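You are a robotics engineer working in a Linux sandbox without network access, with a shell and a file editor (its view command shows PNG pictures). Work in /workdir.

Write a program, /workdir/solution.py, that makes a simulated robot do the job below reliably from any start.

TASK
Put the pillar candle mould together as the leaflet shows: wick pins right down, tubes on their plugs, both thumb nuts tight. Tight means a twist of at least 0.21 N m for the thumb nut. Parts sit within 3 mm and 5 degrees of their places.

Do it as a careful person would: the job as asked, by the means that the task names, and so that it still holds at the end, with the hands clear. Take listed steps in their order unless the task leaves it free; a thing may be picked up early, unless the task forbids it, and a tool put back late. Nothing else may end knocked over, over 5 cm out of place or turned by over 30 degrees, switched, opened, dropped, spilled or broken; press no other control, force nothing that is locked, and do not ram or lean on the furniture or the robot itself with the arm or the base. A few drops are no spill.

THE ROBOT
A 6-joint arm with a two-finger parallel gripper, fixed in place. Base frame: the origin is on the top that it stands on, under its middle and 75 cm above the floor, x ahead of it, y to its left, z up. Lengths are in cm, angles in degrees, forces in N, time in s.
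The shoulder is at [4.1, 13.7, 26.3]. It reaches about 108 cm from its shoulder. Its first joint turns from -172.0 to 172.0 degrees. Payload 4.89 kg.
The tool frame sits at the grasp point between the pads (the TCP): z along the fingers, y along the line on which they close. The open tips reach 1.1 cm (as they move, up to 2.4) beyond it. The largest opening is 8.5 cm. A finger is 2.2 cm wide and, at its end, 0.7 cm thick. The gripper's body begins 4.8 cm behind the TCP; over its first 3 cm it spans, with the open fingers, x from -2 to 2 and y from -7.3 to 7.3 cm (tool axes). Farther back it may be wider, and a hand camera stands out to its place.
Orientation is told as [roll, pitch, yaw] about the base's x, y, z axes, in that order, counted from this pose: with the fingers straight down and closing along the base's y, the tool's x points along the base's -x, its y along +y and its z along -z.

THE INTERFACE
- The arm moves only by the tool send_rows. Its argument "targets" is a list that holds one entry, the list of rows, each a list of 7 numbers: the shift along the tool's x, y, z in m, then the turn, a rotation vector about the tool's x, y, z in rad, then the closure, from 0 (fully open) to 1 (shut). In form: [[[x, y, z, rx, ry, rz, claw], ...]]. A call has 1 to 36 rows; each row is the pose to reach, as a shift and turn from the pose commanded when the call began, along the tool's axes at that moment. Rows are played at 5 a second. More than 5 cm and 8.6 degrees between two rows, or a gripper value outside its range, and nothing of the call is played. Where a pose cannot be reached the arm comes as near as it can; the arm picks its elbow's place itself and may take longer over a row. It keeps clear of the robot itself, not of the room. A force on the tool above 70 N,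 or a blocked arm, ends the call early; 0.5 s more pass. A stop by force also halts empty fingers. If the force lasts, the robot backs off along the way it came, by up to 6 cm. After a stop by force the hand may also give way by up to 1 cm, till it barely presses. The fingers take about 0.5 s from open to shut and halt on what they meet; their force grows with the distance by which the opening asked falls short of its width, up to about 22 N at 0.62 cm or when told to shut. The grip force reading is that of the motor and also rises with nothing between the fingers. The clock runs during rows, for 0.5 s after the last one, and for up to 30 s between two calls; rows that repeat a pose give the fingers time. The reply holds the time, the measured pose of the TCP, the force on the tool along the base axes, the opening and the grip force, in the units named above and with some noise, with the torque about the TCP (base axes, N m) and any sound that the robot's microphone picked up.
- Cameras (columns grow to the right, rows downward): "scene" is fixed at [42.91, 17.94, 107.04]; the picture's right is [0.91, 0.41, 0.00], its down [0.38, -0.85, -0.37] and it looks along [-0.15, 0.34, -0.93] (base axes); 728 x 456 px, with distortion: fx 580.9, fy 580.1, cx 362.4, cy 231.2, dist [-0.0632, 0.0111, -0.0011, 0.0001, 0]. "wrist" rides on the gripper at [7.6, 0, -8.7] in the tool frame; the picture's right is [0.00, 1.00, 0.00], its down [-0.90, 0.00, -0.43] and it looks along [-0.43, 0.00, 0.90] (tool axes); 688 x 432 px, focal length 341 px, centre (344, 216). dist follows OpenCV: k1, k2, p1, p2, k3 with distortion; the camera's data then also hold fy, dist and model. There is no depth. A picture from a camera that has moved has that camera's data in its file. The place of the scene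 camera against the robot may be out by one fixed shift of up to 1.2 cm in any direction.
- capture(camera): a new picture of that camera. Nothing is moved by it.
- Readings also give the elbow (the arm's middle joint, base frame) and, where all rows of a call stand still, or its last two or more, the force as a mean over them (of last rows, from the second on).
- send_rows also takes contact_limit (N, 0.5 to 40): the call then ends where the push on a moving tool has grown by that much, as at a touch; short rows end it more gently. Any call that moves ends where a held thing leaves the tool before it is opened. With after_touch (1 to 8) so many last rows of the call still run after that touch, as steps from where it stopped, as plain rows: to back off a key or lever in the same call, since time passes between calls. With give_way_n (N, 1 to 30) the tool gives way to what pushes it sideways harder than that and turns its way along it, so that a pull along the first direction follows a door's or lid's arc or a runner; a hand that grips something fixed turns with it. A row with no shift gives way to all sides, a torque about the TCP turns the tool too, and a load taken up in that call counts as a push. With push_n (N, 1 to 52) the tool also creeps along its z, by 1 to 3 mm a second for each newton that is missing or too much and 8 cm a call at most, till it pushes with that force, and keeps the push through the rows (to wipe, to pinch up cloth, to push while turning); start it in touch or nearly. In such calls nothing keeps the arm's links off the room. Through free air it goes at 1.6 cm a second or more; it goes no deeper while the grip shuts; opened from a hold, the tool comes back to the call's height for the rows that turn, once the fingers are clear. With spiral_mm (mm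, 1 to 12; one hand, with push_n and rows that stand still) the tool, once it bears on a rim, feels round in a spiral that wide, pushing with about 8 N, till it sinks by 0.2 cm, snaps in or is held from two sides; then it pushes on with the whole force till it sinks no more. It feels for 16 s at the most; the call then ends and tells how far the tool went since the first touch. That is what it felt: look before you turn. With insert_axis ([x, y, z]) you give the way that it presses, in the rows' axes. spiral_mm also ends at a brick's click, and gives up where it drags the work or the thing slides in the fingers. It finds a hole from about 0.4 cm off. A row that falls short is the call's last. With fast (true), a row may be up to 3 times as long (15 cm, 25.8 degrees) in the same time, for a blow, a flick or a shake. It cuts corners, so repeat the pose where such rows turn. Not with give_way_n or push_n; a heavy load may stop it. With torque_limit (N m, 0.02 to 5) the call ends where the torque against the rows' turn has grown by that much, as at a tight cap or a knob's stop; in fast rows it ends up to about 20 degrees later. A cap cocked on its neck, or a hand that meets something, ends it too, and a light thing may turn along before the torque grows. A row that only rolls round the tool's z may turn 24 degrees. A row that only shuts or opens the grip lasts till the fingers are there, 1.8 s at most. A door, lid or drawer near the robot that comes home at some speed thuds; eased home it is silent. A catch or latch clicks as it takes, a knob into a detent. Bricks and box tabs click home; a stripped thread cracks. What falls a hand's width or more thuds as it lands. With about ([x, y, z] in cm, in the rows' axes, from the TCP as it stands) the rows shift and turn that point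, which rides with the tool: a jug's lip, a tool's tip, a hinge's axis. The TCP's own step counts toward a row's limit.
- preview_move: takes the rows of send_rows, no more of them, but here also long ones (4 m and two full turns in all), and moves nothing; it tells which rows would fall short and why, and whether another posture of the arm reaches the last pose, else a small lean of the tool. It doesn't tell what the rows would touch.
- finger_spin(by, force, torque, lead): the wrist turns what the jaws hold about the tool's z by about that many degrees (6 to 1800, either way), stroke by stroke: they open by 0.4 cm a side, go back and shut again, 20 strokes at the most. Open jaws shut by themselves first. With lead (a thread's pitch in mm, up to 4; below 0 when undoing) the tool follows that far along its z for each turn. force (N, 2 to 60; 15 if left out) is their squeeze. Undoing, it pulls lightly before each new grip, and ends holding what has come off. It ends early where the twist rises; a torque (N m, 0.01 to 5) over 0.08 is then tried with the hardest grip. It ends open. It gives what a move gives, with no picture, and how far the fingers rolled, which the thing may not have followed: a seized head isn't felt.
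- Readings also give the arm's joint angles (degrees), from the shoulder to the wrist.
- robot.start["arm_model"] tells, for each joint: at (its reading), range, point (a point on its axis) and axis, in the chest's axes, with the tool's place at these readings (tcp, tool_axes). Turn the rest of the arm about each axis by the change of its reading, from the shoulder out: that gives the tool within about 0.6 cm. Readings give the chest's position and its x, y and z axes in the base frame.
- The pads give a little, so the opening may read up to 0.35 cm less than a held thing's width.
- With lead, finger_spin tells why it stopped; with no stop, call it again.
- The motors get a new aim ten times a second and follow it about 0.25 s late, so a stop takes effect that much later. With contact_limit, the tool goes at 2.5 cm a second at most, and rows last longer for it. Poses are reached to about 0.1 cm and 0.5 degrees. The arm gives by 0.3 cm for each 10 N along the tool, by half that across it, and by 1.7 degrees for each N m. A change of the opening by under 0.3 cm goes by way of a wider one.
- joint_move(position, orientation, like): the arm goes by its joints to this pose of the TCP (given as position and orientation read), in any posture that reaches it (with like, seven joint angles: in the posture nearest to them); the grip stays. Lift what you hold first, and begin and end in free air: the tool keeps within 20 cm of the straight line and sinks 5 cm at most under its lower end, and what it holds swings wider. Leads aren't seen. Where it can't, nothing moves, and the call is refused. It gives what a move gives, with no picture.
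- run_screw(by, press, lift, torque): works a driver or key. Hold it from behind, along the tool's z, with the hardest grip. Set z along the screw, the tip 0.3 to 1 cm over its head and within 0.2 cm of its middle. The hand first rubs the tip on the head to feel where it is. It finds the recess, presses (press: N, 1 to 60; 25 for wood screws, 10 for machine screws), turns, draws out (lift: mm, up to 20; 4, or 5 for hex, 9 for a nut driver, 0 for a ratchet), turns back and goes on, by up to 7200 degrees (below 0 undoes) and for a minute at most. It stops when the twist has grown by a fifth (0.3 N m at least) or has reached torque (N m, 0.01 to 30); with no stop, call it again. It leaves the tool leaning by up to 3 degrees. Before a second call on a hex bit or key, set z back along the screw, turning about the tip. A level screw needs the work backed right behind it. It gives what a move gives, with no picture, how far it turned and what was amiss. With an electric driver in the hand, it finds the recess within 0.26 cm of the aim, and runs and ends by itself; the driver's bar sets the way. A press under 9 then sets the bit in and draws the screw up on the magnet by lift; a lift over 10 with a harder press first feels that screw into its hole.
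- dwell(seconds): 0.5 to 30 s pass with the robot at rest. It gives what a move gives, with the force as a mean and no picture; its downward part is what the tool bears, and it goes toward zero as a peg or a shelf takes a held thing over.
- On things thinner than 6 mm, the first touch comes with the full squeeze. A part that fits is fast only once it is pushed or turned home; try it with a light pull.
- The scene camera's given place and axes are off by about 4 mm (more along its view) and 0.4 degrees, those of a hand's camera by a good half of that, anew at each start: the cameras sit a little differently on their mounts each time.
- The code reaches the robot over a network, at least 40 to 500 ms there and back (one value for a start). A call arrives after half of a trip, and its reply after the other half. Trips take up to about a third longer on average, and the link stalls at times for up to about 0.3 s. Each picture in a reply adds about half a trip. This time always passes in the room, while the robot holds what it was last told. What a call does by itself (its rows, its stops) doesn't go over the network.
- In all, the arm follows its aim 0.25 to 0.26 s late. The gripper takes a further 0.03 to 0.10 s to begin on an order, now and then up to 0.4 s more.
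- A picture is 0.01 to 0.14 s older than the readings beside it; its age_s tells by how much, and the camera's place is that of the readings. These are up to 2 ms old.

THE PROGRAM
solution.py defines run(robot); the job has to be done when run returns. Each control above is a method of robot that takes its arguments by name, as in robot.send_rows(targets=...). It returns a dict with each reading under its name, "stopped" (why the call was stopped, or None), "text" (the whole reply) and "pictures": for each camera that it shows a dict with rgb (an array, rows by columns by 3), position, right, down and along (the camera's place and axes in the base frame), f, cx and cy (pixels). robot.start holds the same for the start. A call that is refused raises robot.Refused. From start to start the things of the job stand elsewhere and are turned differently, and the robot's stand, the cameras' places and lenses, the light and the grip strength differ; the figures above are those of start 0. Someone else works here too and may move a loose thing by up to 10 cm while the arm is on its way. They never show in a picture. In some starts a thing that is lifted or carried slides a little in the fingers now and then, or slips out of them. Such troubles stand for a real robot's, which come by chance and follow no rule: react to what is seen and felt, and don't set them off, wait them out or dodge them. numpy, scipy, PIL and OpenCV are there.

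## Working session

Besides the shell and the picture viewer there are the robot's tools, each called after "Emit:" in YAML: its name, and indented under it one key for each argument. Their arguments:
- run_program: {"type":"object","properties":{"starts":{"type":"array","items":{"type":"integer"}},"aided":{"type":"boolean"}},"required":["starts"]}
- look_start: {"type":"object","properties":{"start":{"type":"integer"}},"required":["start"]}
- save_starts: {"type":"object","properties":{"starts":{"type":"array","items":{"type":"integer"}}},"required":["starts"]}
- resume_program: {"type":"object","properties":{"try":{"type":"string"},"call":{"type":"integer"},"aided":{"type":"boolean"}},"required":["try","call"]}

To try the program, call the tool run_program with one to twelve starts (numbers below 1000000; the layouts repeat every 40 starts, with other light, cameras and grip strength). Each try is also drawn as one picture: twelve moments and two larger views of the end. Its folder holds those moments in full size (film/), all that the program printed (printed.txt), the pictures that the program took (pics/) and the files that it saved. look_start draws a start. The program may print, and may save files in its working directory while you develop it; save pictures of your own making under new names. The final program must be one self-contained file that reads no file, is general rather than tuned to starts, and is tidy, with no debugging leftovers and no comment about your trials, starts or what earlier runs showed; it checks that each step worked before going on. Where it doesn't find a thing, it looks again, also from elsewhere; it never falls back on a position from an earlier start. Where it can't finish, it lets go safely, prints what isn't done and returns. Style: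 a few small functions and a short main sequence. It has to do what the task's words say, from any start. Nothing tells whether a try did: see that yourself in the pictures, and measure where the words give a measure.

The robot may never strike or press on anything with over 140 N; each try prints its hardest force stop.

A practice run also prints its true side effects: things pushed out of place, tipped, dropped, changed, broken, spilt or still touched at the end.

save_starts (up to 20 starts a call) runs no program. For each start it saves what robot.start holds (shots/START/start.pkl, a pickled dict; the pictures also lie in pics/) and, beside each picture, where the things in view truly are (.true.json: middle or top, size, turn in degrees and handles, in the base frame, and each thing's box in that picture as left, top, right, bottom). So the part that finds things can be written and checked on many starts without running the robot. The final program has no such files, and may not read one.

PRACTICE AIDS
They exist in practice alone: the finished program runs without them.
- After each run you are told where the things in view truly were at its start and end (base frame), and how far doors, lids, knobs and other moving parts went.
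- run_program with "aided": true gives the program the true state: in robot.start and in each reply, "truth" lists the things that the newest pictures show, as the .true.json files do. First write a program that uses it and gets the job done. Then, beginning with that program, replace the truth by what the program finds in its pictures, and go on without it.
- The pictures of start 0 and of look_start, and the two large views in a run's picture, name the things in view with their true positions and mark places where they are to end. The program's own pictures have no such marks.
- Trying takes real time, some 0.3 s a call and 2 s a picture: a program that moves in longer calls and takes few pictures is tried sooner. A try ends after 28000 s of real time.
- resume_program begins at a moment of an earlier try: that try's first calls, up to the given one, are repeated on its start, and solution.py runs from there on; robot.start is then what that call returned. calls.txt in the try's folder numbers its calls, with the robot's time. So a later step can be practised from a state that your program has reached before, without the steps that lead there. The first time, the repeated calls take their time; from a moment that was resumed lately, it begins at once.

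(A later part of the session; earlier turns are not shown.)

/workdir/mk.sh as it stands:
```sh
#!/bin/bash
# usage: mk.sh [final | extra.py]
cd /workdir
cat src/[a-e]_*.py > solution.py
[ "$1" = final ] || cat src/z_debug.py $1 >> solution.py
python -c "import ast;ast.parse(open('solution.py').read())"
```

```bash
cd /workdir && cat src/e_job.py
```

```text
# ---------------------------------------------------------------- picking up

def grips(kind, rest):
    """Ways to hold a part that rests tilted by this angle: drawback, and tool pose in its frame.

    A fallen part is best taken at a slant, so that the hand can turn it towards upright."""
    _, width, height = SIZE[kind]
    if kind in FLAT:
        turns = list(product((0, 180), (0, 0.25, -0.25), range(-12, 13, 6)))
        plain = product(range(-35, 36, 7), (0, -2, 2, -3.5, 3.5, -5, 5, -7, 7))
        righting = [(0, 120, 9.3), (1, 126, 9.3)]
    else:
        turns = list(product(range(0, 360, 15), [0], [0]))
        plain = product(range(-21, 22, 7), [0])
        righting = [(abs(lean - 45) / 7, rest - lean, 0) for lean in (38, 45, 52)]
    ways = [(abs(lean) / 7 + (shift / 3) ** 2 + 4, rest + lean, shift) for lean, shift in plain]
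    if rest:
        ways = [(cost, side * slant, side * shift) for cost, slant, shift in ways + righting for side in (-1, 1)]
    for (cost, slant, shift), (yaw, aside, roll) in product(ways, turns):
        depth = BITE[kind] + HOLD[kind] - height + width / 2 * abs(np.radians(roll))
        yield (cost + abs(aside) + abs(roll) / 1.2,
               flat(shift, aside, HOLD[kind], 0) @ pose(turn=(roll, 0, 0)) @ flat(0, 0, 0, yaw * (kind not in FLAT))
               @ pose(turn=(0, slant, 0)) @ DOWN @ flat(0, 0, depth - tip_reach(width), yaw * (kind in FLAT)))


def tip_height(T, width):
    """How low the fingertips come as they close on a thing of this width."""
    tips = [box_corners((-1.1, 1.1), (-gap / 2 - 0.7, gap / 2 + 0.7), (tip_reach(gap),))
            for gap in (width, width + JAW_PLAY)]
    return carry_points(T, np.vstack(tips))[:, 2].min()


def off_bench(T, width):
    """A grasp, lifted between its jaws as far as keeps the fingertips off the bench."""
    way = (0, 0, 1) - T[2, 1] * T[:3, 1]
    return pose(way / way[2] * max(0, TIP_GAP - tip_height(T, width))) @ T


def takes_hold(kind, part, grasp):
    """Whether both fingertips come far enough down the part's sides."""
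    _, width, height = SIZE[kind]
    tips = carry_points(inv(part) @ grasp, box_corners((-1.1, 1.1), (-width / 2, width / 2), [tip_reach(width)]))
    if abs(part[2, 2]) < 0.6:
        depths = 0.18 * width - tips @ part[2, :3]
    else:
        depths = tips[:, 2] if fallen(part) else (RIM_TOP if kind == "plate" else height) - tips[:, 2]
        depths -= BITE[kind] / 3.3
    return depths.reshape(2, 2).max(0).min() > 0


def way_out(kind, part, grasp, rating):
    """Stations that lift a part, first drawing it from under the robot's mounting plate."""
    columns, lifted = columns_of(kind, part), up(grasp, 3)
    shifts = [length * direction(yaw) for length in range(25) for yaw in range(0, 360, 30)]
    options = [(norm(shift) / 2, pose(shift) @ lifted) for shift in shifts
               if (beside_mount(columns[:, :3] + shift) > columns[:, 3] + 1.2).all()]
    return [up(grasp, 2.5), best_option(options, rating, np.any) if options[0][0] else lifted]


def approach(arm, grasp):
    """Stations to the place above a grasp from which the part is looked at."""
    hover = raised(grasp, grasp[2, 3] + 7.5)
    if apart(arm.T, hover) < 3 and norm(turn_of(inv(arm.T) @ hover)) < 20:
        return [hover]
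    return arm.route(hover, CRUISE)


def choose_grasp(bench, kind, part):
    """The best grasp that the arm can reach, and the stations that lift the part from there."""
    arm, width = bench.arm, SIZE[kind][1]
    rating = bench.awkwardness(width + JAW_PLAY, skip=part)
    inward = pose(-0.4 * direction(heading(part[:3, 3] - SHOULDER)))
    ends = [part, part @ overturn(kind)] if fallen(part) and kind in ("pin", "tube") else [part]
    options = [(drawback, end @ grip) for drawback, grip in grips(kind, 90 * int(tilt(part) / 90 + 4 / 9))
               for end in ends]
    options = [(drawback + 8 * abs(T[2, 1]) * (kind not in FLAT), off_bench(T, width))
               for drawback, T in options if T[2, 2] < -0.4]
    grasp = best_option([option for option in options if takes_hold(kind, part, option[1])], rating,
                        lambda T: arm.can_follow([*approach(arm, T), up(T, 3), inward @ T, T,
                                                  *way_out(kind, part, T, rating)]))
    return grasp, way_out(kind, part, grasp, rating)


def locate(bench, kind):
    """Go to a loose part and look at it closely; returns its pose."""
    for _ in range(8):
        guess = bench.find(kind)
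        if fallen(guess):
            bench.aim_at(middle_of(kind, guess), 24, range(0, 360, 20), (25, 10, -5))
        else:
            bench.arm.follow(*approach(bench.arm, choose_grasp(bench, kind, guess)[0]))
        seen = bench.find_again(kind, guess)
        if seen is not None:
            return seen
    raise Trouble(f"the {kind} was never where it had been seen")


def pick(bench, kind, part):
    """Take hold of a part, lift it, and see that it has come along."""
    arm, width = bench.arm, SIZE[kind][1]
    grasp, lift = choose_grasp(bench, kind, part)
    arm.claw = claw_for(width + JAW_PLAY)
    arm.follow(*approach(arm, grasp), up(grasp, BITE[kind] + 1))
    if not arm.feel(up(grasp, 0.15)):
        grasp = up(arm.T, TIP_GAP + tip_reach(width) - tip_reach(width + JAW_PLAY))
        if not takes_hold(kind, part, grasp):
            raise Trouble(f"the fingers met something on the way to the {kind}")
    arm.settle(grasp, within=(0.09, 0.09, np.clip(tip_height(grasp, width) - 0.08, 0.04, 0.2)))
    if kind == "pin" and fallen(part):
        arm.lower_to(up(grasp, -TIP_GAP), 2.0)
    arm.shut_on(width)
    arm.held, arm.taken_from = square_in_hand(kind, inv(arm.T) @ part), part
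    bench.forget(kind, part)
    check_held(arm, kind)
    arm.follow(*lift)
    if see_in_hand(bench, kind) > BITE[kind] / 3:
        raise Trouble(f"the {kind} slid in the fingers")


def square_in_hand(kind, held):
    """The part as the jaws centre it, its y turned to point along the line on which they close."""
    if kind in ("pin", "tube") and inv(held)[2, 3] < SIZE[kind][2] / 2:
        held = held @ overturn(kind)
    across = DOWN @ held
    slant, roll = heading((across[2, 2], across[0, 2])), -np.degrees(np.arcsin(across[1, 2]))
    return DOWN @ pose(across[:3, 3] * (1, 0, 1), (0, slant, 0)) @ pose(turn=(roll * (kind in FLAT), 0, 0))


def holds(arm, kind):
    width = SIZE[kind][1]
    return arm.held is not None and abs(arm.gap - width) < min(0.5, 0.6 * width)


def check_held(arm, kind):
    if not holds(arm, kind):
        raise Trouble(f"the {kind} is not in the fingers")


def see_in_hand(bench, kind):
    """Measure where the part sits in the fingers; returns how far it has slid."""
    arm, before = bench.arm, bench.arm.held
    check_held(arm, kind)
    arm.held = pose_in_hand(bench.look(), kind, before)
    return apart(arm.held, before)


def let_go(arm, kind):
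    arm.set_gap(max(SIZE[kind][1] + JAW_PLAY, min(arm.gap, FULL_GAP)))
    arm.held = None
    arm.follow(up(arm.T, np.clip(CRUISE - arm.T[2, 3], 0, BITE[kind])), raised(arm.T, CRUISE))
    arm.claw = 0.0


def lay_down(bench, kind):
    """Lower the held part on a bare patch of the bench, as nearly upright as the grip allows.

    A pad or plate that has been turned over is set down sloping, one end on the bench."""
    arm, slant = bench.arm, turn_of(DOWN @ bench.arm.held)[1]
    halfway, most = (abs(slant) - 80, 130) if kind in FLAT else (90, 90 + MOST_SLANT)
    rest = 0 if abs(slant) < MOST_SLANT and kind != "pin" else halfway if abs(slant) < most else 180
    resting = pose(turn=(0, np.copysign(rest, slant), 0))
    resting = up(resting, -carry_points(resting, corners_of(kind))[:, 2].min())
    room = ndimage.distance_transform_edt(ndimage.binary_closing(bench.green) & ~bench.covered(1.0))
    spots = bench.cells[::5, ::5][room[::5, ::5] > 6]
    places = [flat(*spot, yaw) @ resting for spot in spots for yaw in range(0, 360, 30)]
    options = [(apart(T, arm.T) / 30 + max(0, 6 - bench.read_map(room, carry_points(T, corners_of(kind))).min()), T)
               for T in places]
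    awkwardness = bench.awkwardness(SIZE[kind][1] + JAW_PLAY)
    onward = [grip for drawback, grip in grips(kind, rest * (rest >= 90))
              if drawback == 0 and (resting @ grip)[2, 2] < -0.4 and abs((resting @ grip)[2, 1]) < 0.01][:4]

    def rating(T):
        return awkwardness(T @ inv(arm.held)) + min((awkwardness(T @ grip) for grip in onward), default=0)

    def stations(T):
        return arm.route(up(T, 1.5) @ inv(arm.held), STUD_TOP + 2 + (T @ inv(arm.held))[2, 3] + SIZE[kind][2])
    place = best_option(options, rating, lambda T: arm.can_follow(stations(T)))
    arm.follow(*stations(place))
    if arm.feel(up(place, 0.3 * (rest % 90 == 0)) @ inv(arm.held), 2.5) and rest % 90 == 0:
        arm.lower_to(place @ inv(arm.held), 2.0)
    let_go(arm, kind)
    bench.scan(middle_of(kind, place), 30)


def fetch(bench, kind):
    """Get a part into the fingers, ready to be fitted; a fallen one may have to be taken twice."""
    for _ in range(4):
        pick(bench, kind, locate(bench, kind))
        if tilt(DOWN @ bench.arm.held) < MOST_SLANT:
            return
        lay_down(bench, kind)
    raise Trouble(f"the {kind} could not be turned upright")


# ---------------------------------------------------------------- fitting

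def is_over(arm, seat):
    return arm.held is not None and norm((arm.T @ arm.held - seat)[:2, 3]) < 1


def insert(bench, kind, seat, mouth):
    """Bring the held part to a seat that it begins to enter this far above."""
    arm, awkwardness = bench.arm, bench.awkwardness(SIZE[kind][1] + JAW_PLAY)

    def stations(T):
        above = up(T, STUD_TOP + 1 + BITE[kind] - T[2, 3]) @ inv(arm.held)
        return [arm.T] if is_over(arm, T) else arm.route(above, above[2, 3])
    turns = [(0, seat @ flat(0, 0, 0, yaw)) for yaw in range(0, 360, 180 if kind in FLAT else 15)]
    seat = best_option(turns, lambda T: awkwardness(T @ inv(arm.held)),
                       lambda T: arm.can_follow([*stations(T), T @ inv(arm.held)]))
    arm.follow(*stations(seat))
    left = min(mouth, (arm.T @ arm.held - seat)[2, 3])
    guides = [(x, 0, 0) for x in (STUDS if kind in FLAT else (0,))]
    for attempt in range(10):
        see_in_hand(bench, kind)
        shift = PLAY[kind] * np.sqrt(attempt / 2) * direction(137.5 * attempt)
        aim = pose(shift) @ up(seat, left + 0.4) @ inv(arm.held)
        if arm.feel(aim, 2.5):
            arm.settle(aim, carry_points(arm.held, guides), (*[max(0.05, PLAY[kind] / 3)] * 2, 0.15))
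        left = arm.lower_to(seat @ inv(arm.held), PUSH[kind])
        check_held(arm, kind)
        if left < SHORT[kind]:
            return let_go(arm, kind)
        arm.feel(up(arm.T, 0.5 + max(0, mouth - left) * (kind not in FLAT)), 10)
        left = min(left, mouth) if kind in FLAT else mouth
    raise Trouble(f"the {kind} does not go down")


def press_home(bench, kind, x, sunk=0.0):
    """Press lightly on a part in its place; returns how far it stands proud, below 0 if it is missing."""
    arm, gap = bench.arm, PRESS_GAP[kind]
    top = up(bench.seat(kind, x), max(SIZE[kind][2], RIM_TOP) + tip_reach(gap) - sunk)
    place = min((top @ flat(0, 0, 0, yaw) @ DOWN for yaw in (0, 180)), key=bench.awkwardness(gap))
    arm.claw = claw_for(gap)
    arm.travel(raised(up(place, 2), CRUISE), CRUISE)
    if arm.feel(up(place, 0.5), 3.0):
        arm.lower_to(place, PUSH[kind])
    proud = (arm.T - place)[2, 3]
    arm.follow(raised(up(place, 2), CRUISE))
    arm.claw = 0.0
    return proud


def recover(bench, kind, x):
    """After a mishap: put back what is still held, and see where things are now."""
    arm = bench.arm
    spots = [arm.T[:3, 3]]
    if holds(arm, kind) and not (is_over(arm, bench.seat(kind, x)) and not arm.feel(raised(arm.T, 24), 6)):
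        with suppress(Trouble):
            lay_down(bench, kind) if fallen(arm.taken_from) else insert(bench, kind, arm.taken_from, 2.0)
    lost_at_seat = is_over(arm, bench.seat(kind, x))
    if arm.held is not None:
        bench.mislaid.add(kind)
        spots += [arm.taken_from[:3, 3]] * (norm((arm.T - arm.taken_from)[:2, 3]) > 10)
    let_go(arm, kind)
    for spot in spots:
        bench.scan(spot)
    return lost_at_seat


def fit_part(bench, kind, x):
    """Fetch a part and put it in its place; if it gets away, find it and take it up again."""
    for _ in range(6):
        try:
            fetch(bench, kind)
            insert(bench, kind, bench.seat(kind, x), MOUTH[kind] - SEAT[kind])
            arrived = True
        except Trouble as trouble:
            print(f"Trying again: {trouble}.")
            arrived = recover(bench, kind, x)
        if bench.inspect(kind, x) or arrived and abs(press_home(bench, kind, x)) < 0.3:
            bench.fitted.append((kind, x))
            return
    raise Trouble(f"the {kind} could not be fitted")


# ---------------------------------------------------------------- the thumb nuts

def over_nut(bench, x, sunk):
    """The tool pose for turning a nut that has sunk this far, the fingertips above the plate's rim."""
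    reach = SIZE["nut"][2] - NUT_BITE + tip_reach(SIZE["nut"][1]) - min(sunk, NUT_TRAVEL)
    return flat(*up(bench.seat("nut", x), reach)[:3, 3], split_yaw(bench.arm.T)[0]) @ DOWN


def spin(bench, x, sunk, by):
    """Turn a nut on; returns how far it has sunk and whether it has come tight."""
    arm, place = bench.arm, over_nut(bench, x, sunk)
    arm.feel(place)
    arm.settle(place, within=(0.07, 0.07, 0.07))
    reply = arm.read(arm.robot.finger_spin(by=float(by), force=15, torque=TIGHT_NM, lead=10 * PITCH))
    return sunk + reply["fingers rolled"] / 360 * PITCH, "torque asked" in (reply["stopped"] or "")


def turn_nut(bench, x, sunk, goal):
    """Turn a nut till it has sunk to the goal or is tight; tells whether it is tight."""
    arm, tight = bench.arm, False
    arm.claw = claw_for(SIZE["nut"][1] + JAW_PLAY)
    arm.travel(up(over_nut(bench, x, sunk), 2), CRUISE)
    for _ in range(8):
        by = (goal - sunk) / PITCH * 360
        if by > 45 and not tight:
            sunk, tight = spin(bench, x, sunk, min(by, 1000))
    let_go(arm, "nut")
    return tight


def tighten_nuts(bench):
    """Run both nuts nearly down first: one tightened alone would tip the plate over its tube."""
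    for x in STUDS:
        turn_nut(bench, x, 0.0, NUT_TRAVEL - NUT_SLACK)
        bench.inspect("nut", x)
    for x in STUDS[::-1] * 2:
        if not turn_nut(bench, x, NUT_TRAVEL - NUT_SLACK / 2, 2 * NUT_TRAVEL):
            raise Trouble("a thumb nut did not come tight")
        if not (bench.inspect("nut", x, NUT_TRAVEL) or press_home(bench, "nut", x, NUT_TRAVEL) < 0.3):
            raise Trouble("a thumb nut is stuck above the plate")


def run(robot):
    bench = Bench(Arm(robot))
    bench.survey()
    for kind, x in STEPS:
        fit_part(bench, kind, x)
    tighten_nuts(bench)
```

```bash
cd /workdir && ./mk.sh && cat sm lg && ls runs 2>/dev/null | tail -5; ls
```

```text
#!/bin/bash
for d in /workdir/runs/$1*; do echo -n "== $(basename $d): "; grep "^\*\|^!!" $d/log.txt | grep -v "picked\|calib\|SLID nut" | sed 's/; the commanded pose is now the measured one//; s/^\* left//; s/^\* ok \([a-z]*\) #[0-9]*/\1;/; s/^\* //' | cut -c1-170 | paste -sd' ' | tr -s ' '; done
#!/bin/bash
# lg RUN from to [width]
sed -n "/#$2 /,/#$3 /p" /workdir/runs/$1/log.txt | sed 's/<fit_part//; s/<insert//; s/; the commanded pose is now the measured one//' | grep -v "can_follow.*every row\|taken" | cut -c1-${4:-190}
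018_start24
018_start34
018_start36
019_start36
020_start36
dev
lg
mk.sh
pics
runs
shots
sm
solution.py
src
start0
v.png
```

Emit:
run_program:
  starts: [0,3,6,11,20,22,24,34]
  aided: true

```text
start 0: the program ran to its end; ended at 567 s after 303 calls; force stops 0; side effects: none; picture: runs/021_start0/film.png
truly, at the start (base frame, cm): red sealing pad middle [2.0, 36.5, 1.9], turned 134.0 degrees; blue pouring plate middle [-15.5, 32.3, 1.7], turned -10.0 degrees; wick pin middle [47.5, 68.8, 6.1], turned 43.0 degrees; mould tube middle [45.8, 60.5, 3.8], turned 116.0 degrees; wick pin middle [44.1, 72.4, 6.1], turned 43.0 degrees; mould tube middle [32.7, 50.8, 3.8], turned 124.0 degrees; wick pin middle [40.7, 76.1, 6.1], turned 43.0 degrees; mould tube middle [33.7, 80.6, 3.8], turned 75.0 degrees; thumb nut middle [10.8, 59.1, 0.9], turned 108.0 degrees; thumb nut middle [17.3, 65.6, 0.9], turned -169.0 degrees
truly, at the end (base frame, cm): red sealing pad middle [18.9, 51.1, 2.9], turned 45.0 degrees; blue pouring plate middle [18.9, 51.1, 11.0], turned 45.0 degrees; wick pin middle [23.2, 55.2, 6.1], turned 46.0 degrees; mould tube middle [18.9, 51.0, 6.6], turned 95.0 degrees; wick pin middle [14.4, 46.7, 6.1], turned -26.0 degrees; mould tube middle [14.5, 46.7, 6.6], turned 121.0 degrees; wick pin middle [19.0, 51.3, 6.1], turned 55.0 degrees; thumb nut middle [26.2, 58.3, 12.4], turned -170.0 degrees; mould base middle [18.9, 51.1, 6.2], turned 45.0 degrees; pin block middle [44.0, 72.4, 1.3], turned 43.0 degrees; leaflet middle [-1.9, 69.4, 13.3], turned 48.0 degrees; plate rest middle [-1.4, 33.2, 0.6], turned 45.0 degrees; ivory pillar candle middle [16.1, 96.4, 3.4], turned 45.0 degrees; ivory pillar candle middle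 [22.1, 99.6, 3.4], turned 45.0 degrees
Trying again: the pin slid in the fingers.
!! TROUBLE in pick the pin slid in the fingers
!! TROUBLE in press_home the arm did not get there (stopped in row 3: the held thing left the tool; the commanded pose is now the measured one)
!! ENDED the arm did not get there (stopped in row 3: the held thing left the tool; the commanded pose is now the measured one)

start 3: the program ran to its end; ended at 1076 s after 362 calls; force stops 0; side effects: none; picture: runs/021_start3/film.png
truly, at the start (base frame, cm): red sealing pad middle [39.8, -31.9, 1.5], turned 95.0 degrees; blue pouring plate middle [25.3, -4.2, 0.7], turned -72.0 degrees; wick pin middle [21.2, -76.8, 6.1], turned -89.0 degrees; mould tube middle [24.5, -65.8, 3.8], turned -26.0 degrees; wick pin middle [26.2, -76.7, 6.1], turned -89.0 degrees; mould tube middle [32.3, -62.1, 3.8], turned -61.0 degrees; wick pin middle [31.2, -76.6, 6.1], turned -89.0 degrees; mould tube middle [43.4, -74.2, 3.8], turned 173.0 degrees; thumb nut middle [40.7, -51.4, 0.9], turned 52.0 degrees; thumb nut middle [40.8, -62.4, 0.9], turned 91.0 degrees; leaflet middle [55.5, -48.6, 13.3], turned -90.0 degrees; plate rest middle [31.4, -18.7, 0.6], turned -85.0 degrees
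truly, at the end (base frame, cm): red sealing pad middle [27.6, -44.4, 2.9], turned -90.0 degrees; blue pouring plate middle [27.7, -44.4, 10.9], turned -90.0 degrees; mould tube middle [27.7, -44.4, 6.5], turned -12.0 degrees; wick pin middle [27.7, -37.9, 6.1], turned -150.0 degrees; mould tube middle [27.7, -38.1, 6.5], turned -61.0 degrees; wick pin middle [27.5, -44.5, 6.1], turned -90.0 degrees; mould tube middle [27.6, -50.5, 6.5], turned -171.0 degrees; thumb nut middle [27.7, -34.1, 11.6], turned 28.0 degrees; thumb nut middle [27.7, -54.5, 11.6], turned 34.0 degrees; mould base middle [27.7, -44.3, 6.2], turned -90.0 degrees; plate rest middle [31.4, -18.7, 0.6], turned -85.0 degrees; leaflet middle [55.5, -48.6, 13.3], turned -90.0 degrees; pin block middle [26.0, -76.6, 1.3], turned -89.0 degrees

start 6: the program ran to its end; ended at 390 s after 212 calls; force stops 0; side effects: none; picture: runs/021_start6/film.png
truly, at the start (base frame, cm): red sealing pad middle [28.1, -28.8, 1.9], turned 1.0 degrees; blue pouring plate middle [39.7, -13.7, 1.5], turned 177.0 degrees; wick pin middle [28.6, -87.5, 6.1], turned -75.0 degrees; mould tube middle [21.1, -71.5, 3.8], turned -124.0 degrees; wick pin middle [33.5, -86.2, 6.1], turned -75.0 degrees; mould tube middle [29.5, -68.5, 3.8], turned 36.0 degrees; wick pin middle [38.3, -84.8, 6.1], turned -75.0 degrees; mould tube middle [36.3, -76.9, 3.8], turned 10.0 degrees; thumb nut middle [41.2, -40.5, 0.9], turned -21.0 degrees; thumb nut middle [40.1, -62.7, 0.9], turned -7.0 degrees; mould base middle [27.8, -49.6, 6.2], turned -90.0 degrees
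truly, at the end (base frame, cm): red sealing pad middle [27.8, -49.6, 2.9], turned -90.0 degrees; blue pouring plate middle [39.1, -12.0, 1.2], turned -177.0 degrees; wick pin middle [27.6, -56.0, 6.1], turned -75.0 degrees; mould tube middle [27.9, -49.6, 6.6], turned -108.0 degrees; wick pin middle [27.7, -49.8, 6.1], turned -75.0 degrees; mould tube middle [27.8, -43.4, 6.6], turned 43.0 degrees; wick pin middle [27.8, -43.2, 6.1], turned -47.0 degrees; mould tube middle [27.9, -55.7, 6.6], turned 25.0 degrees; thumb nut middle [41.2, -40.5, 0.9], turned -21.0 degrees; thumb nut middle [40.1, -62.7, 0.9], turned -7.0 degrees; plate rest middle [28.0, -24.1, 0.6], turned -89.0 degrees; mould base middle [27.8, -49.6, 6.2], turned -90.0 degrees; leaflet middle [56.2, -49.8, 13.3], turned -91.0 degrees
Trying again: the arm did not get there (stopped in row 9: the held thing left the tool; the commanded pose is now the measured one).
!! TROUBLE in insert the arm did not get there (stopped in row 9: the held thing left the tool; the commanded pose is now the measured one)
kind, x)
    ~~~~~~~~^^^^^^^^^^^^^^^^
  File "solution.py", line 1150, in fit_part
    arrived = recover(bench, kind, x)
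  File "solution.py", line 1134, in recover
    spots += [arm.taken_from[:3, 3]] * (norm((arm.T - arm.taken_from)[:2, 3]) > 10)
             ~~~~~~~~~~~~~~~~~~~~~~~~^~~~~~~~~~~~~~~~~~~~~~~~~~~~~~~~~~~~~~~~~~~~~~
TypeError: can't multiply sequence by non-int of type 'numpy.bool'

start 11: the program ran to its end; ended at 989 s after 418 calls; force stops 0; side effects: none; picture: runs/021_start11/film.png
truly, at the start (base frame, cm): red sealing pad middle [25.5, -25.5, 1.9], turned 5.0 degrees; blue pouring plate middle [23.9, -2.3, 0.7], turned -77.0 degrees; wick pin middle [20.1, -74.1, 6.1], turned -86.0 degrees; mould tube middle [11.9, -68.1, 3.8], turned -48.0 degrees; wick pin middle [25.1, -73.8, 6.1], turned -86.0 degrees; mould tube middle [19.2, -63.5, 3.8], turned 14.0 degrees; wick pin middle [30.1, -73.4, 6.1], turned -86.0 degrees; mould tube middle [28.3, -62.7, 3.8], turned 42.0 degrees; thumb nut middle [35.1, -44.4, 0.9], turned -159.0 degrees; thumb nut middle [36.2, -56.1, 0.9], turned -99.0 degrees; leaflet middle [50.3, -37.8, 13.3], turned -92.0 degrees; plate rest middle [25.1, -20.8, 0.6], turned -85.0 degrees; mould base middle [22.8, -44.6, 6.2], turned -90.0 degrees
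truly, at the end (base frame, cm): red sealing pad middle [22.9, -44.5, 2.9], turned -91.0 degrees; blue pouring plate middle [23.0, -44.4, 10.9], turned -90.0 degrees; wick pin middle [23.0, -44.2, 6.1], turned -90.0 degrees; mould tube middle [22.8, -50.7, 6.5], turned -34.0 degrees; wick pin middle [22.9, -38.0, 6.1], turned -151.0 degrees; mould tube middle [22.9, -44.4, 6.5], turned 43.0 degrees; mould tube middle [22.9, -38.3, 6.5], turned 43.0 degrees; thumb nut middle [22.9, -34.2, 11.6], turned 177.0 degrees; thumb nut middle [22.8, -54.6, 11.6], turned -161.0 degrees; mould base middle [22.9, -44.4, 6.2], turned -90.0 degrees; plate rest middle [25.1, -21.0, 0.6], turned -85.0 degrees; leaflet middle [50.3, -37.8, 13.3], turned -92.0 degrees; pin block middle [25.3, -73.8, 1.3], turned -87.0 degrees
Trying again: the arm did not get there (out of reach).
!! TROUBLE in insert the arm did not get there (out of reach)

start 20: the program ran to its end; ended at 278 s after 145 calls; force stops 0; side effects: none; picture: runs/021_start20/film.png
truly, at the start (base frame, cm): red sealing pad middle [41.0, 5.3, 1.9], turned -124.0 degrees; blue pouring plate middle [20.6, 13.6, 0.7], turned 2.0 degrees; wick pin middle [73.5, -41.5, 6.1], turned -35.0 degrees; mould tube middle [52.6, -29.9, 3.8], turned 113.0 degrees; wick pin middle [76.4, -37.5, 6.1], turned -35.0 degrees; mould tube middle [68.7, -30.9, 3.8], turned 104.0 degrees; wick pin middle [79.3, -33.4, 6.1], turned -35.0 degrees; mould tube middle [82.3, -20.9, 3.8], turned 158.0 degrees; thumb nut middle [57.3, -6.5, 0.9], turned -77.0 degrees; thumb nut middle [74.2, -24.1, 0.9], turned 126.0 degrees; mould base middle [51.2, -11.9, 6.2], turned -45.0 degrees; pin block middle [76.4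, -37.3, 1.3], turned -36.0 degrees
truly, at the end (base frame, cm): red sealing pad middle [51.2, -11.9, 2.9], turned -45.0 degrees; blue pouring plate middle [20.6, 13.6, 0.7], turned 2.0 degrees; wick pin middle [55.6, -16.5, 6.1], turned -22.0 degrees; mould tube middle [51.6, -30.3, 3.8], turned 104.0 degrees; wick pin middle [51.1, -12.0, 6.1], turned -30.0 degrees; mould tube middle [68.7, -30.9, 3.8], turned 104.0 degrees; wick pin middle [46.9, -7.6, 6.1], turned 33.0 degrees; mould tube middle [82.3, -20.9, 3.8], turned 158.0 degrees; thumb nut middle [57.3, -6.5, 0.9], turned -77.0 degrees; thumb nut middle [74.2, -24.1, 0.9], turned 126.0 degrees; mould base middle [51.2, -11.9, 6.2], turned -45.0 degrees; pin block middle [76.3, -37.4, 1.3], turned -36.0 degrees; leaflet middle [72.6, 9.1, 13.3], turned -46.0 degrees
Trying again: the arm did not get there (stopped in row 7: the held thing left the tool; the commanded pose is now the measured one).
!! TROUBLE in insert the arm did not get there (stopped in row 7: the held thing left the tool; the commanded pose is now the measured one)
kind, x)
    ~~~~~~~~^^^^^^^^^^^^^^^^
  File "solution.py", line 1150, in fit_part
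    arrived = recover(bench, kind, x)
  File "solution.py", line 1134, in recover
    spots += [arm.taken_from[:3, 3]] * (norm((arm.T - arm.taken_from)[:2, 3]) > 10)
             ~~~~~~~~~~~~~~~~~~~~~~~~^~~~~~~~~~~~~~~~~~~~~~~~~~~~~~~~~~~~~~~~~~~~~~
TypeError: can't multiply sequence by non-int of type 'numpy.bool'

start 22: the program ran to its end; ended at 293 s after 139 calls; force stops 0; side effects: none; picture: runs/021_start22/film.png
truly, at the start (base frame, cm): red sealing pad middle [18.4, -26.7, 1.9], turned 19.0 degrees; blue pouring plate middle [22.5, -12.4, 1.9], turned -11.0 degrees; wick pin middle [25.2, -83.3, 6.1], turned -100.0 degrees; mould tube middle [16.7, -72.0, 3.8], turned 55.0 degrees; wick pin middle [30.2, -84.1, 6.1], turned -100.0 degrees; mould tube middle [30.5, -69.0, 3.8], turned -130.0 degrees; wick pin middle [35.1, -85.0, 6.1], turned -100.0 degrees; mould tube middle [40.4, -74.6, 3.8], turned 168.0 degrees; thumb nut middle [36.4, -46.7, 0.9], turned 74.0 degrees; thumb nut middle [35.8, -53.8, 0.9], turned -58.0 degrees; leaflet middle [53.2, -49.6, 13.3], turned -90.0 degrees; mould base middle [22.8, -49.6, 6.2], turned -90.0 degrees; plate rest middle [16.9, -22.2, 0.6], turned -71.0 degrees
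truly, at the end (base frame, cm): red sealing pad middle [22.8, -49.6, 2.9], turned -90.0 degrees; wick pin middle [22.6, -43.4, 6.1], turned -140.0 degrees; mould tube middle [16.7, -72.0, 3.8], turned 55.0 degrees; wick pin middle [22.6, -49.4, 6.1], turned -95.0 degrees; mould tube middle [26.2, -72.2, 2.1], turned -52.0 degrees; wick pin middle [22.6, -55.7, 6.1], turned -105.0 degrees; mould tube middle [40.4, -74.6, 3.8], turned 168.0 degrees; thumb nut middle [36.4, -46.7, 0.9], turned 74.0 degrees; thumb nut middle [35.8, -53.8, 0.9], turned -58.0 degrees; mould base middle [22.8, -49.6, 6.2], turned -90.0 degrees; leaflet middle [53.2, -49.6, 13.3], turned -90.0 degrees; pin block middle [30.3, -84.2, 1.3], turned -100.0 degrees; ivory pillar candle middle [56.8, -79.6, 3.4], turned -90.0 degrees; ivory pillar candle middle [54.8, -86.1, 3.4], turned -90.0 degrees
Trying again: the arm did not get there (stopped in row 10: the held thing left the tool; the commanded pose is now the measured one).
!! TROUBLE in insert the arm did not get there (stopped in row 10: the held thing left the tool; the commanded pose is now the measured one)
kind, x)
    ~~~~~~~~^^^^^^^^^^^^^^^^
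  File "solution.py", line 1150, in fit_part
    arrived = recover(bench, kind, x)
  File "solution.py", line 1134, in recover
    spots += [arm.taken_from[:3, 3]] * (norm((arm.T - arm.taken_from)[:2, 3]) > 10)
             ~~~~~~~~~~~~~~~~~~~~~~~~^~~~~~~~~~~~~~~~~~~~~~~~~~~~~~~~~~~~~~~~~~~~~~
TypeError: can't multiply sequence by non-int of type 'numpy.bool'

start 24: the program ran to its end; ended at 994 s after 385 calls; force stops 0; side effects: none; picture: runs/021_start24/film.png
truly, at the start (base frame, cm): red sealing pad middle [22.5, -25.7, 1.9], turned -3.0 degrees; blue pouring plate middle [23.9, -5.5, 1.3], turned -32.0 degrees; wick pin middle [31.0, -78.9, 6.1], turned -81.0 degrees; mould tube middle [6.8, -59.8, 3.8], turned -173.0 degrees; wick pin middle [36.0, -78.0, 6.1], turned -81.0 degrees; mould tube middle [18.5, -66.6, 3.8], turned -90.0 degrees; wick pin middle [40.9, -77.2, 6.1], turned -81.0 degrees; mould tube middle [31.4, -66.1, 3.8], turned -57.0 degrees; thumb nut middle [36.6, -40.1, 0.9], turned -90.0 degrees; thumb nut middle [32.5, -52.1, 0.9], turned 21.0 degrees; leaflet middle [53.2, -44.6, 13.3], turned -90.0 degrees; mould base middle [22.8, -44.6, 6.2], turned -90.0 degrees; plate rest middle [22.7, -20.9, 0.6], turned -93.0 degrees; ivory pillar candle middle [56.8, -74.6, 3.4], turned -90.0 degrees; pin block middle [36.1, -78.0, 1.3], turned -81.0 degrees
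truly, at the end (base frame, cm): red sealing pad middle [23.0, -44.4, 2.9], turned -90.0 degrees; blue pouring plate middle [23.0, -44.4, 10.9], turned -91.0 degrees; wick pin middle [23.0, -38.5, 6.1], turned -23.0 degrees; mould tube middle [23.1, -38.3, 6.5], turned 157.0 degrees; wick pin middle [22.9, -44.7, 6.1], turned -56.0 degrees; mould tube middle [22.9, -44.4, 6.5], turned -106.0 degrees; mould tube middle [22.9, -50.6, 6.5], turned -75.0 degrees; thumb nut middle [22.9, -54.7, 11.6], turned -150.0 degrees; thumb nut middle [23.0, -34.3, 11.6], turned -11.0 degrees; mould base middle [22.9, -44.5, 6.2], turned -90.0 degrees; plate rest middle [22.6, -21.0, 0.6], turned -93.0 degrees; leaflet middle [53.2, -44.6, 13.3], turned -90.0 degrees; pin block middle [36.0, -77.8, 1.3], turned -80.0 degrees
Trying again: the tube slid in the fingers.
!! TROUBLE in pick the tube slid in the fingers

start 34: the program ran to its end; ended at 1057 s after 358 calls; force stops 0; side effects: none; picture: runs/021_start34/film.png
truly, at the start (base frame, cm): red sealing pad middle [18.5, -27.8, 1.9], turned -12.0 degrees; blue pouring plate middle [21.5, -12.0, 1.3], turned 112.0 degrees; wick pin middle [19.7, -82.4, 6.1], turned -101.0 degrees; mould tube middle [6.7, -57.1, 3.8], turned -99.0 degrees; wick pin middle [24.6, -83.3, 6.1], turned -101.0 degrees; mould tube middle [16.2, -70.7, 3.8], turned 93.0 degrees; wick pin middle [29.5, -84.2, 6.1], turned -101.0 degrees; mould tube middle [31.4, -74.6, 3.8], turned -39.0 degrees; thumb nut middle [31.8, -64.6, 0.9], turned -167.0 degrees; thumb nut middle [32.2, -57.7, 0.9], turned -89.0 degrees; mould base middle [22.8, -49.6, 6.2], turned -90.0 degrees; plate rest middle [19.5, -23.1, 0.6],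 turned -102.0 degrees; leaflet middle [52.2, -50.1, 13.3], turned -90.0 degrees
truly, at the end (base frame, cm): red sealing pad middle [22.8, -49.4, 2.9], turned -90.0 degrees; blue pouring plate middle [22.9, -49.4, 10.9], turned 90.0 degrees; wick pin middle [22.9, -43.4, 6.1], turned -29.0 degrees; mould tube middle [22.8, -43.1, 6.5], turned -99.0 degrees; wick pin middle [22.6, -49.2, 6.1], turned -104.0 degrees; mould tube middle [22.8, -49.4, 6.5], turned 77.0 degrees; wick pin middle [22.9, -55.8, 6.1], turned -105.0 degrees; mould tube middle [22.8, -55.6, 6.5], turned -53.0 degrees; thumb nut middle [22.8, -59.6, 11.6], turned 76.0 degrees; thumb nut middle [22.8, -39.2, 11.6], turned -115.0 degrees; mould base middle [22.8, -49.4, 6.2], turned -90.0 degrees; plate rest middle [19.5, -23.2, 0.6], turned -102.0 degrees; leaflet middle [52.2, -50.1, 13.3], turned -90.0 degrees
```

```bash
cd /workdir && ./sm 021; grep -n "TROUBLE" runs/021_*/log.txt | cut -c1-120
```

```text
== 021_start0:  0.52 pad; SLID pin [ 0.04 0.02 -3.08] t0 #56 follow inhand pin [ -0.04 0. -12. ][0. 0.2 0. ] d3.19 #57 !! TROUBLE in pick the pin slid in the fingers -0.11 BAD pin #73 -0.04 BAD pin #93 -0.05 pressed -0.05 -0.02 BAD pin #121 -0.07 pressed -0.07 -1.14 BAD pin #154 -0.07 pressed -0.07 -0.01 tube; -0.01 tube; -0.02 tube; 0.04 plate; 0.05 nut; 0.04 BAD nut #299 -0.05 !! TROUBLE in press_home the arm did not get there (stopped in row 3: the held thing left the tool) !! ENDED the arm did not get there (stopped in row 3: the held thing left the tool)
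== 021_start11:  0.70 pad; -0.03 BAD pin #74 -0.05 pressed -0.05 -0.02 BAD pin #100 -0.04 pressed -0.04 0.00 BAD pin #128 -0.06 pressed -0.06 SLID tube [-0.15 -0.05 -0.06] t0 #148 settle 0.02 tube; 0.05 tube; 0.03 tube; !! TROUBLE in insert the arm did not get there (out of reach) SLID plate [ 0.07 -0.02 -0.18] t2 #238 feel 0.09 BAD plate #260 SLID plate [ 0.24 0.01 -0.36] t4 #282 follow inhand plate [-0.6 -0.06 -3.81][ 0.24 -38.64 -0.07] d0.39 #283 -0.03 plate; -0.05 nut; 0.03 nut; s1000 s930 nut; s1000 s900 nut; s320T nut; s206T nut; s1T nut; s16T nut;
== 021_start20:  0.56 pad; -0.14 BAD pin #74 -0.04 pressed -0.04 -0.01 BAD pin #101 -0.03 pressed -0.03 -0.15 BAD pin #128 -0.06 pressed -0.06 !! TROUBLE in insert the arm did not get there (stopped in row 7: the held thing left the tool) !! CRASH raise Trouble(f"the arm did not get there ({reply['stopped'] or 'out of reach'})")
== 021_start22:  0.50 pad; -0.03 BAD pin #68 -0.04 pressed -0.04 -0.04 BAD pin #95 -0.05 pressed -0.05 0.01 BAD pin #122 -0.04 pressed -0.04 !! TROUBLE in insert the arm did not get there (stopped in row 10: the held thing left the tool) !! CRASH raise Trouble(f"the arm did not get there ({reply['stopped'] or 'out of reach'})")
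== 021_start24: SLID pad [ 0.05 -0.02 -0.19] t2 #32 follow 0.52 pad; -0.16 BAD pin #70 -0.06 pressed -0.06 -0.06 BAD pin #96 -0.05 pressed -0.05 -0.02 BAD pin #123 -0.05 pressed -0.05 0.16 tube; SLID tube [ 0.06 0.01 -2.95] t0 #160 follow inhand tube [ 0.12 -0.04 -8.79][ 0. 0.03 -0. ] d2.86 #161 !! TROUBLE in pick the tube slid in the fingers 0.06 BAD tube #177 SLID tube [-0.04 0.03 -0.62] t0 #190 follow inhand tube [ 0.07 -0.04 -6.47][ 0. 0.15 -0. ] d0.56 #191 -0.02 tube; SLID tube [-0.03 0. -0.43] t0 #215 feel 0.48 inhand tube [-0.07 -0.05 -6.23][ 0. -0.43 0. ] d0.33 #220 0.14 tube; SLID plate [ 0.16 -0.03 -0.43] t4 #245 follow inhand plate [-1.44 -0.06 -3.1 ][ -1.65 -25.15 -0.46] d0.50 #246 0.26 0.03 plate; -0.10 nut; 0.02 nut; s1000 s930 nut; s1000 s930 BAD nut #341 s232T nut; s218T nut; s0T nut; s2T nut;
== 021_start3:  0.54 pad; 0.02 BAD pin #68 -0.05 pressed -0.05 -0.22 BAD pin #95 -0.06 pressed -0.06 -0.01 BAD pin #122 -0.07 pressed -0.07 -0.01 tube; 0.03 tube; 0.02 tube; 0.25 -0.02 plate; -0.08 BAD nut #264 -0.01 pressed -0.01 -0.09 nut; s1000 s930 nut; s990 s940 BAD nut #317 s284T nut; s214T BAD nut #337 0.01 pressed 0.01 s0T nut; s0T nut;
== 021_start34:  8.67 0.93 pad; 0.00 BAD pin #77 -0.04 pressed -0.04 0.01 BAD pin #104 -0.05 pressed -0.05 -0.01 BAD pin #131 -0.06 pressed -0.06 -0.09 tube; -0.01 tube; -0.01 tube; -0.00 plate; -0.01 nut; 0.04 nut; s1000 s900 nut; s920 s1000 BAD nut #308 s374T nut; s240T nut; s44T nut; s49T BAD nut #353 -0.01 pressed -0.01
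== 021_start6:  0.35 pad; -0.04 BAD pin #69 -0.05 pressed -0.05 -0.01 BAD pin #96 -0.06 pressed -0.06 0.00 BAD pin #125 -0.04 pressed -0.04 SLID tube [ 0.13 -0.06 -0.1 ] t0 #147 settle 0.03 tube; 0.00 tube; -0.00 tube; !! TROUBLE in insert the arm did not get there (stopped in row 9: the held thing left the tool) !! CRASH raise Trouble(f"the arm did not get there ({reply['stopped'] or 'out of reach'})")
runs/021_start0/log.txt:113:!! TROUBLE in pick the pin slid in the fingers
runs/021_start0/log.txt:560:!! TROUBLE in press_home the arm did not get there (stopped in row 3: the held thing left th
runs/021_start11/log.txt:417:!! TROUBLE in insert the arm did not get there (out of reach)
runs/021_start20/log.txt:264:!! TROUBLE in insert the arm did not get there (stopped in row 7: the held thing left the t
runs/021_start22/log.txt:256:!! TROUBLE in insert the arm did not get there (stopped in row 10: the held thing left the 
runs/021_start24/log.txt:293:!! TROUBLE in pick the tube slid in the fingers
runs/021_start6/log.txt:383:!! TROUBLE in insert the arm did not get there (stopped in row 9: the held thing left the to
```

```bash
cd /workdir && tail -50 runs/021_start0/log.txt | cut -c1-220 | grep -v "can_follow"
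```

```text
   grasp nut (17.28 65.73 -0.00 y0.0 t0.0) held [ 0.    0.   -2.69][ 0. -0.  0.] room 8.7 clear 1.45
  #280 follow<locate<fetch 529.9 [17.33, 65.55, 10.32] [0.1, 0.1, -165.0] F [-1.1, -0.3, -0.2] Tq [-0.01, -0.02, -0.03] gap 8.53 mF[0.3, 0.12, -0.63]
  #281 look<find_again<locate taken
   saw nut(17.29 65.60 -0.00 y0.0 t0.0)
   grasp nut (17.29 65.60 -0.00 y0.0 t0.0) held [ 0.    0.   -2.69][ 0. -0.  0.] room 8.7 clear 1.45
  #283 follow<pick<fetch 532.4 [17.38, 65.7, 4.9] [0.2, -0.2, -165.0] F [1.1, -0.7, -1.0] Tq [0.01, 0.02, -0.03] gap 4.14 mF[0.1, 0.08, -0.47]
  #284 feel<pick<fetch 534.5 [17.29, 65.67, 2.93] [0.2, -0.2, -165.0] F [0.2, 0.0, -0.2] Tq [0.0, -0.02, 0.01] gap 4.14
  #285 settle<pick<fetch 535.6 [17.29, 65.67, 2.63] [0.2, -0.2, -165.0] F [-0.3, 0.1, 0.0] Tq [0.03, -0.03, -0.01] gap 4.14
  #286 shut_on<pick<fetch 537.6 [17.28, 65.67, 2.65] [0.1, 0.3, -165.0] F [0.7, 0.7, 0.2] Tq [-0.01, 0.01, -0.02] gap 2.97 mF[0.14, -0.11, 0.25]
    TRUE nut [17.3, 65.7, 0.9] y -170.0 t 1 [0.0, 1.7]
  #287 follow<pick<fetch 539.1 [17.19, 65.51, 5.57] [-0.3, -0.3, -165.0] F [0.0, 0.6, -0.4] Tq [-0.04, -0.02, 0.0] gap 2.97 mF[-0.07, -0.21, 0.04]
    TRUE nut [17.2, 65.5, 3.8] y -170.0 t 0 [2.9, 4.7]
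  #288 look<see_in_hand<pick taken
    TRUE nut [17.2, 65.5, 3.8] y -170.0 t 1 [2.9, 4.7]
   inhand nut [-0.02 -0.02 -2.59][ 0.   -0.31  0.  ] d0.08 #288
* picked nut [-0.02 -0.02 -2.59][ 0.   -0.31  0.  ] #288
  #290 follow<insert<fit_part 542.7 [26.26, 58.4, 17.48] [0.2, 0.5, -165.4] F [0.7, -0.2, -0.5] Tq [0.01, 0.01, 0.02] gap 2.97 mF[0.5, -0.28, 0.0]
    TRUE nut [26.2, 58.4, 15.7] y -170.0 t 1 [14.8, 16.6]
  #291 look<see_in_hand<insert taken
   inhand nut [-0.04 -0.03 -2.57][ 0.   -0.31  0.  ] d0.02 #291
  #292 feel<insert<fit_part 545.2 [26.13, 58.27, 15.35] [-0.2, 0.4, -165.4] F [1.2, -0.3, 0.2] Tq [0.0, 0.0, 0.02] gap 2.97
    TRUE nut [26.1, 58.3, 13.6] y -170.0 t 1 [12.7, 14.4]
  #293 lower_to<insert<fit_part 548.5 [26.18, 58.28, 14.16] [-0.2, 0.5, -165.5] F [2.5, 0.5, 4.2] Tq [-0.06, -0.01, 0.01] gap 2.97 mF[0.91, 0.56, 1.74]
    TRUE pad [18.9, 51.1, 2.9] y 45.0 t 0 [2.2, 3.5]
    TRUE plate [18.9, 51.1, 11.0] y 45.0 t 0 [10.3, 11.6]
    TRUE pin [23.2, 55.2, 6.1] y 46.0 t 3 [0.6, 11.6]
    TRUE tube [18.9, 51.0, 6.6] y 95.0 t 0 [2.8, 10.3]
    TRUE pin [19.0, 51.3, 6.1] y 55.0 t 3 [0.6, 11.6]
    TRUE tube [23.3, 55.4, 6.6] y 60.0 t 0 [2.8, 10.3]
    TRUE nut [26.2, 58.3, 12.4] y -170.0 t 0 [11.5, 13.2]
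  #294 lower_to<insert<fit_part 549.8 [26.18, 58.27, 14.16] [-0.2, 0.5, -165.5] F [2.0, 1.5, 1.4] Tq [-0.06, -0.06, 0.02] gap 2.97 mF[2.08, 1.2, 2.68]
* left 0.04
  #295 set_gap<let_go<insert 551.5 [26.17, 58.25, 14.03] [-0.1, 0.0, -165.4] F [0.3, 0.2, 0.2] Tq [0.01, -0.01, -0.01] gap 4.16 mF[0.3, 0.18, 0.28]
  #296 follow<let_go<insert 553.0 [26.19, 58.28, 16.92] [-0.1, 0.0, -165.4] F [-0.3, -0.4, -0.4] Tq [0.0, 0.01, 0.0] gap 4.16 mF[0.25, -0.16, 0.44]
  #298 follow<travel<aim_at 556.8 [22.54, 54.61, 19.62] [-0.1, 15.0, 175.1] F [0.8, -0.5, -0.5] Tq [0.04, -0.02, -0.01] gap 8.51 mF[0.16, -0.32, 0.02]
  #299 look<look_at<inspect taken
   insp base [-0.02  0.   -0.  ][-0.    0.   -0.16] m0.39
   insp nut [ 0.03 -0.02  0.04][ 0.  0. -0.] m0.43
* BAD nut #299
  #300 follow<travel<press_home 561.7 [26.26, 58.32, 17.57] [0.2, 0.3, -135.7] F [0.5, 0.1, -0.5] Tq [-0.01, -0.01, 0.0] gap 0.21 mF[-0.29, -0.17, -0.02]
  #301 feel<press_home<fit_part 563.5 [26.18, 58.31, 16.11] [0.0, -0.1, -135.7] F [-0.5, 1.2, -0.3] Tq [-0.02, -0.03, 0.01] gap 0.21
  #302 lower_to<press_home<fit_part 565.9 [26.21, 58.36, 15.61] [0.0, 0.0, -135.8] F [0.4, -1.1, 4.2] Tq [-0.02, 0.04, -0.03] gap 0.02 mF[-0.11, -0.53, 2.94]
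* left -0.05
  #303 follow<press_home<fit_part 567.0 [26.16, 58.26, 17.01] [0.0, 0.0, -135.7] F [-0.3, -1.0, 0.2] Tq [0.01, 0.02, -0.01] gap 0.22 mF[-0.67, -1.24, 1.12] stopped in row 3: the held thing left the tool; the commanded po
!! TROUBLE in press_home the arm did not get there (stopped in row 3: the held thing left the tool; the commanded pose is now the measured one)
!! ENDED the arm did not get there (stopped in row 3: the held thing left the tool; the commanded pose is now the measured one)
```

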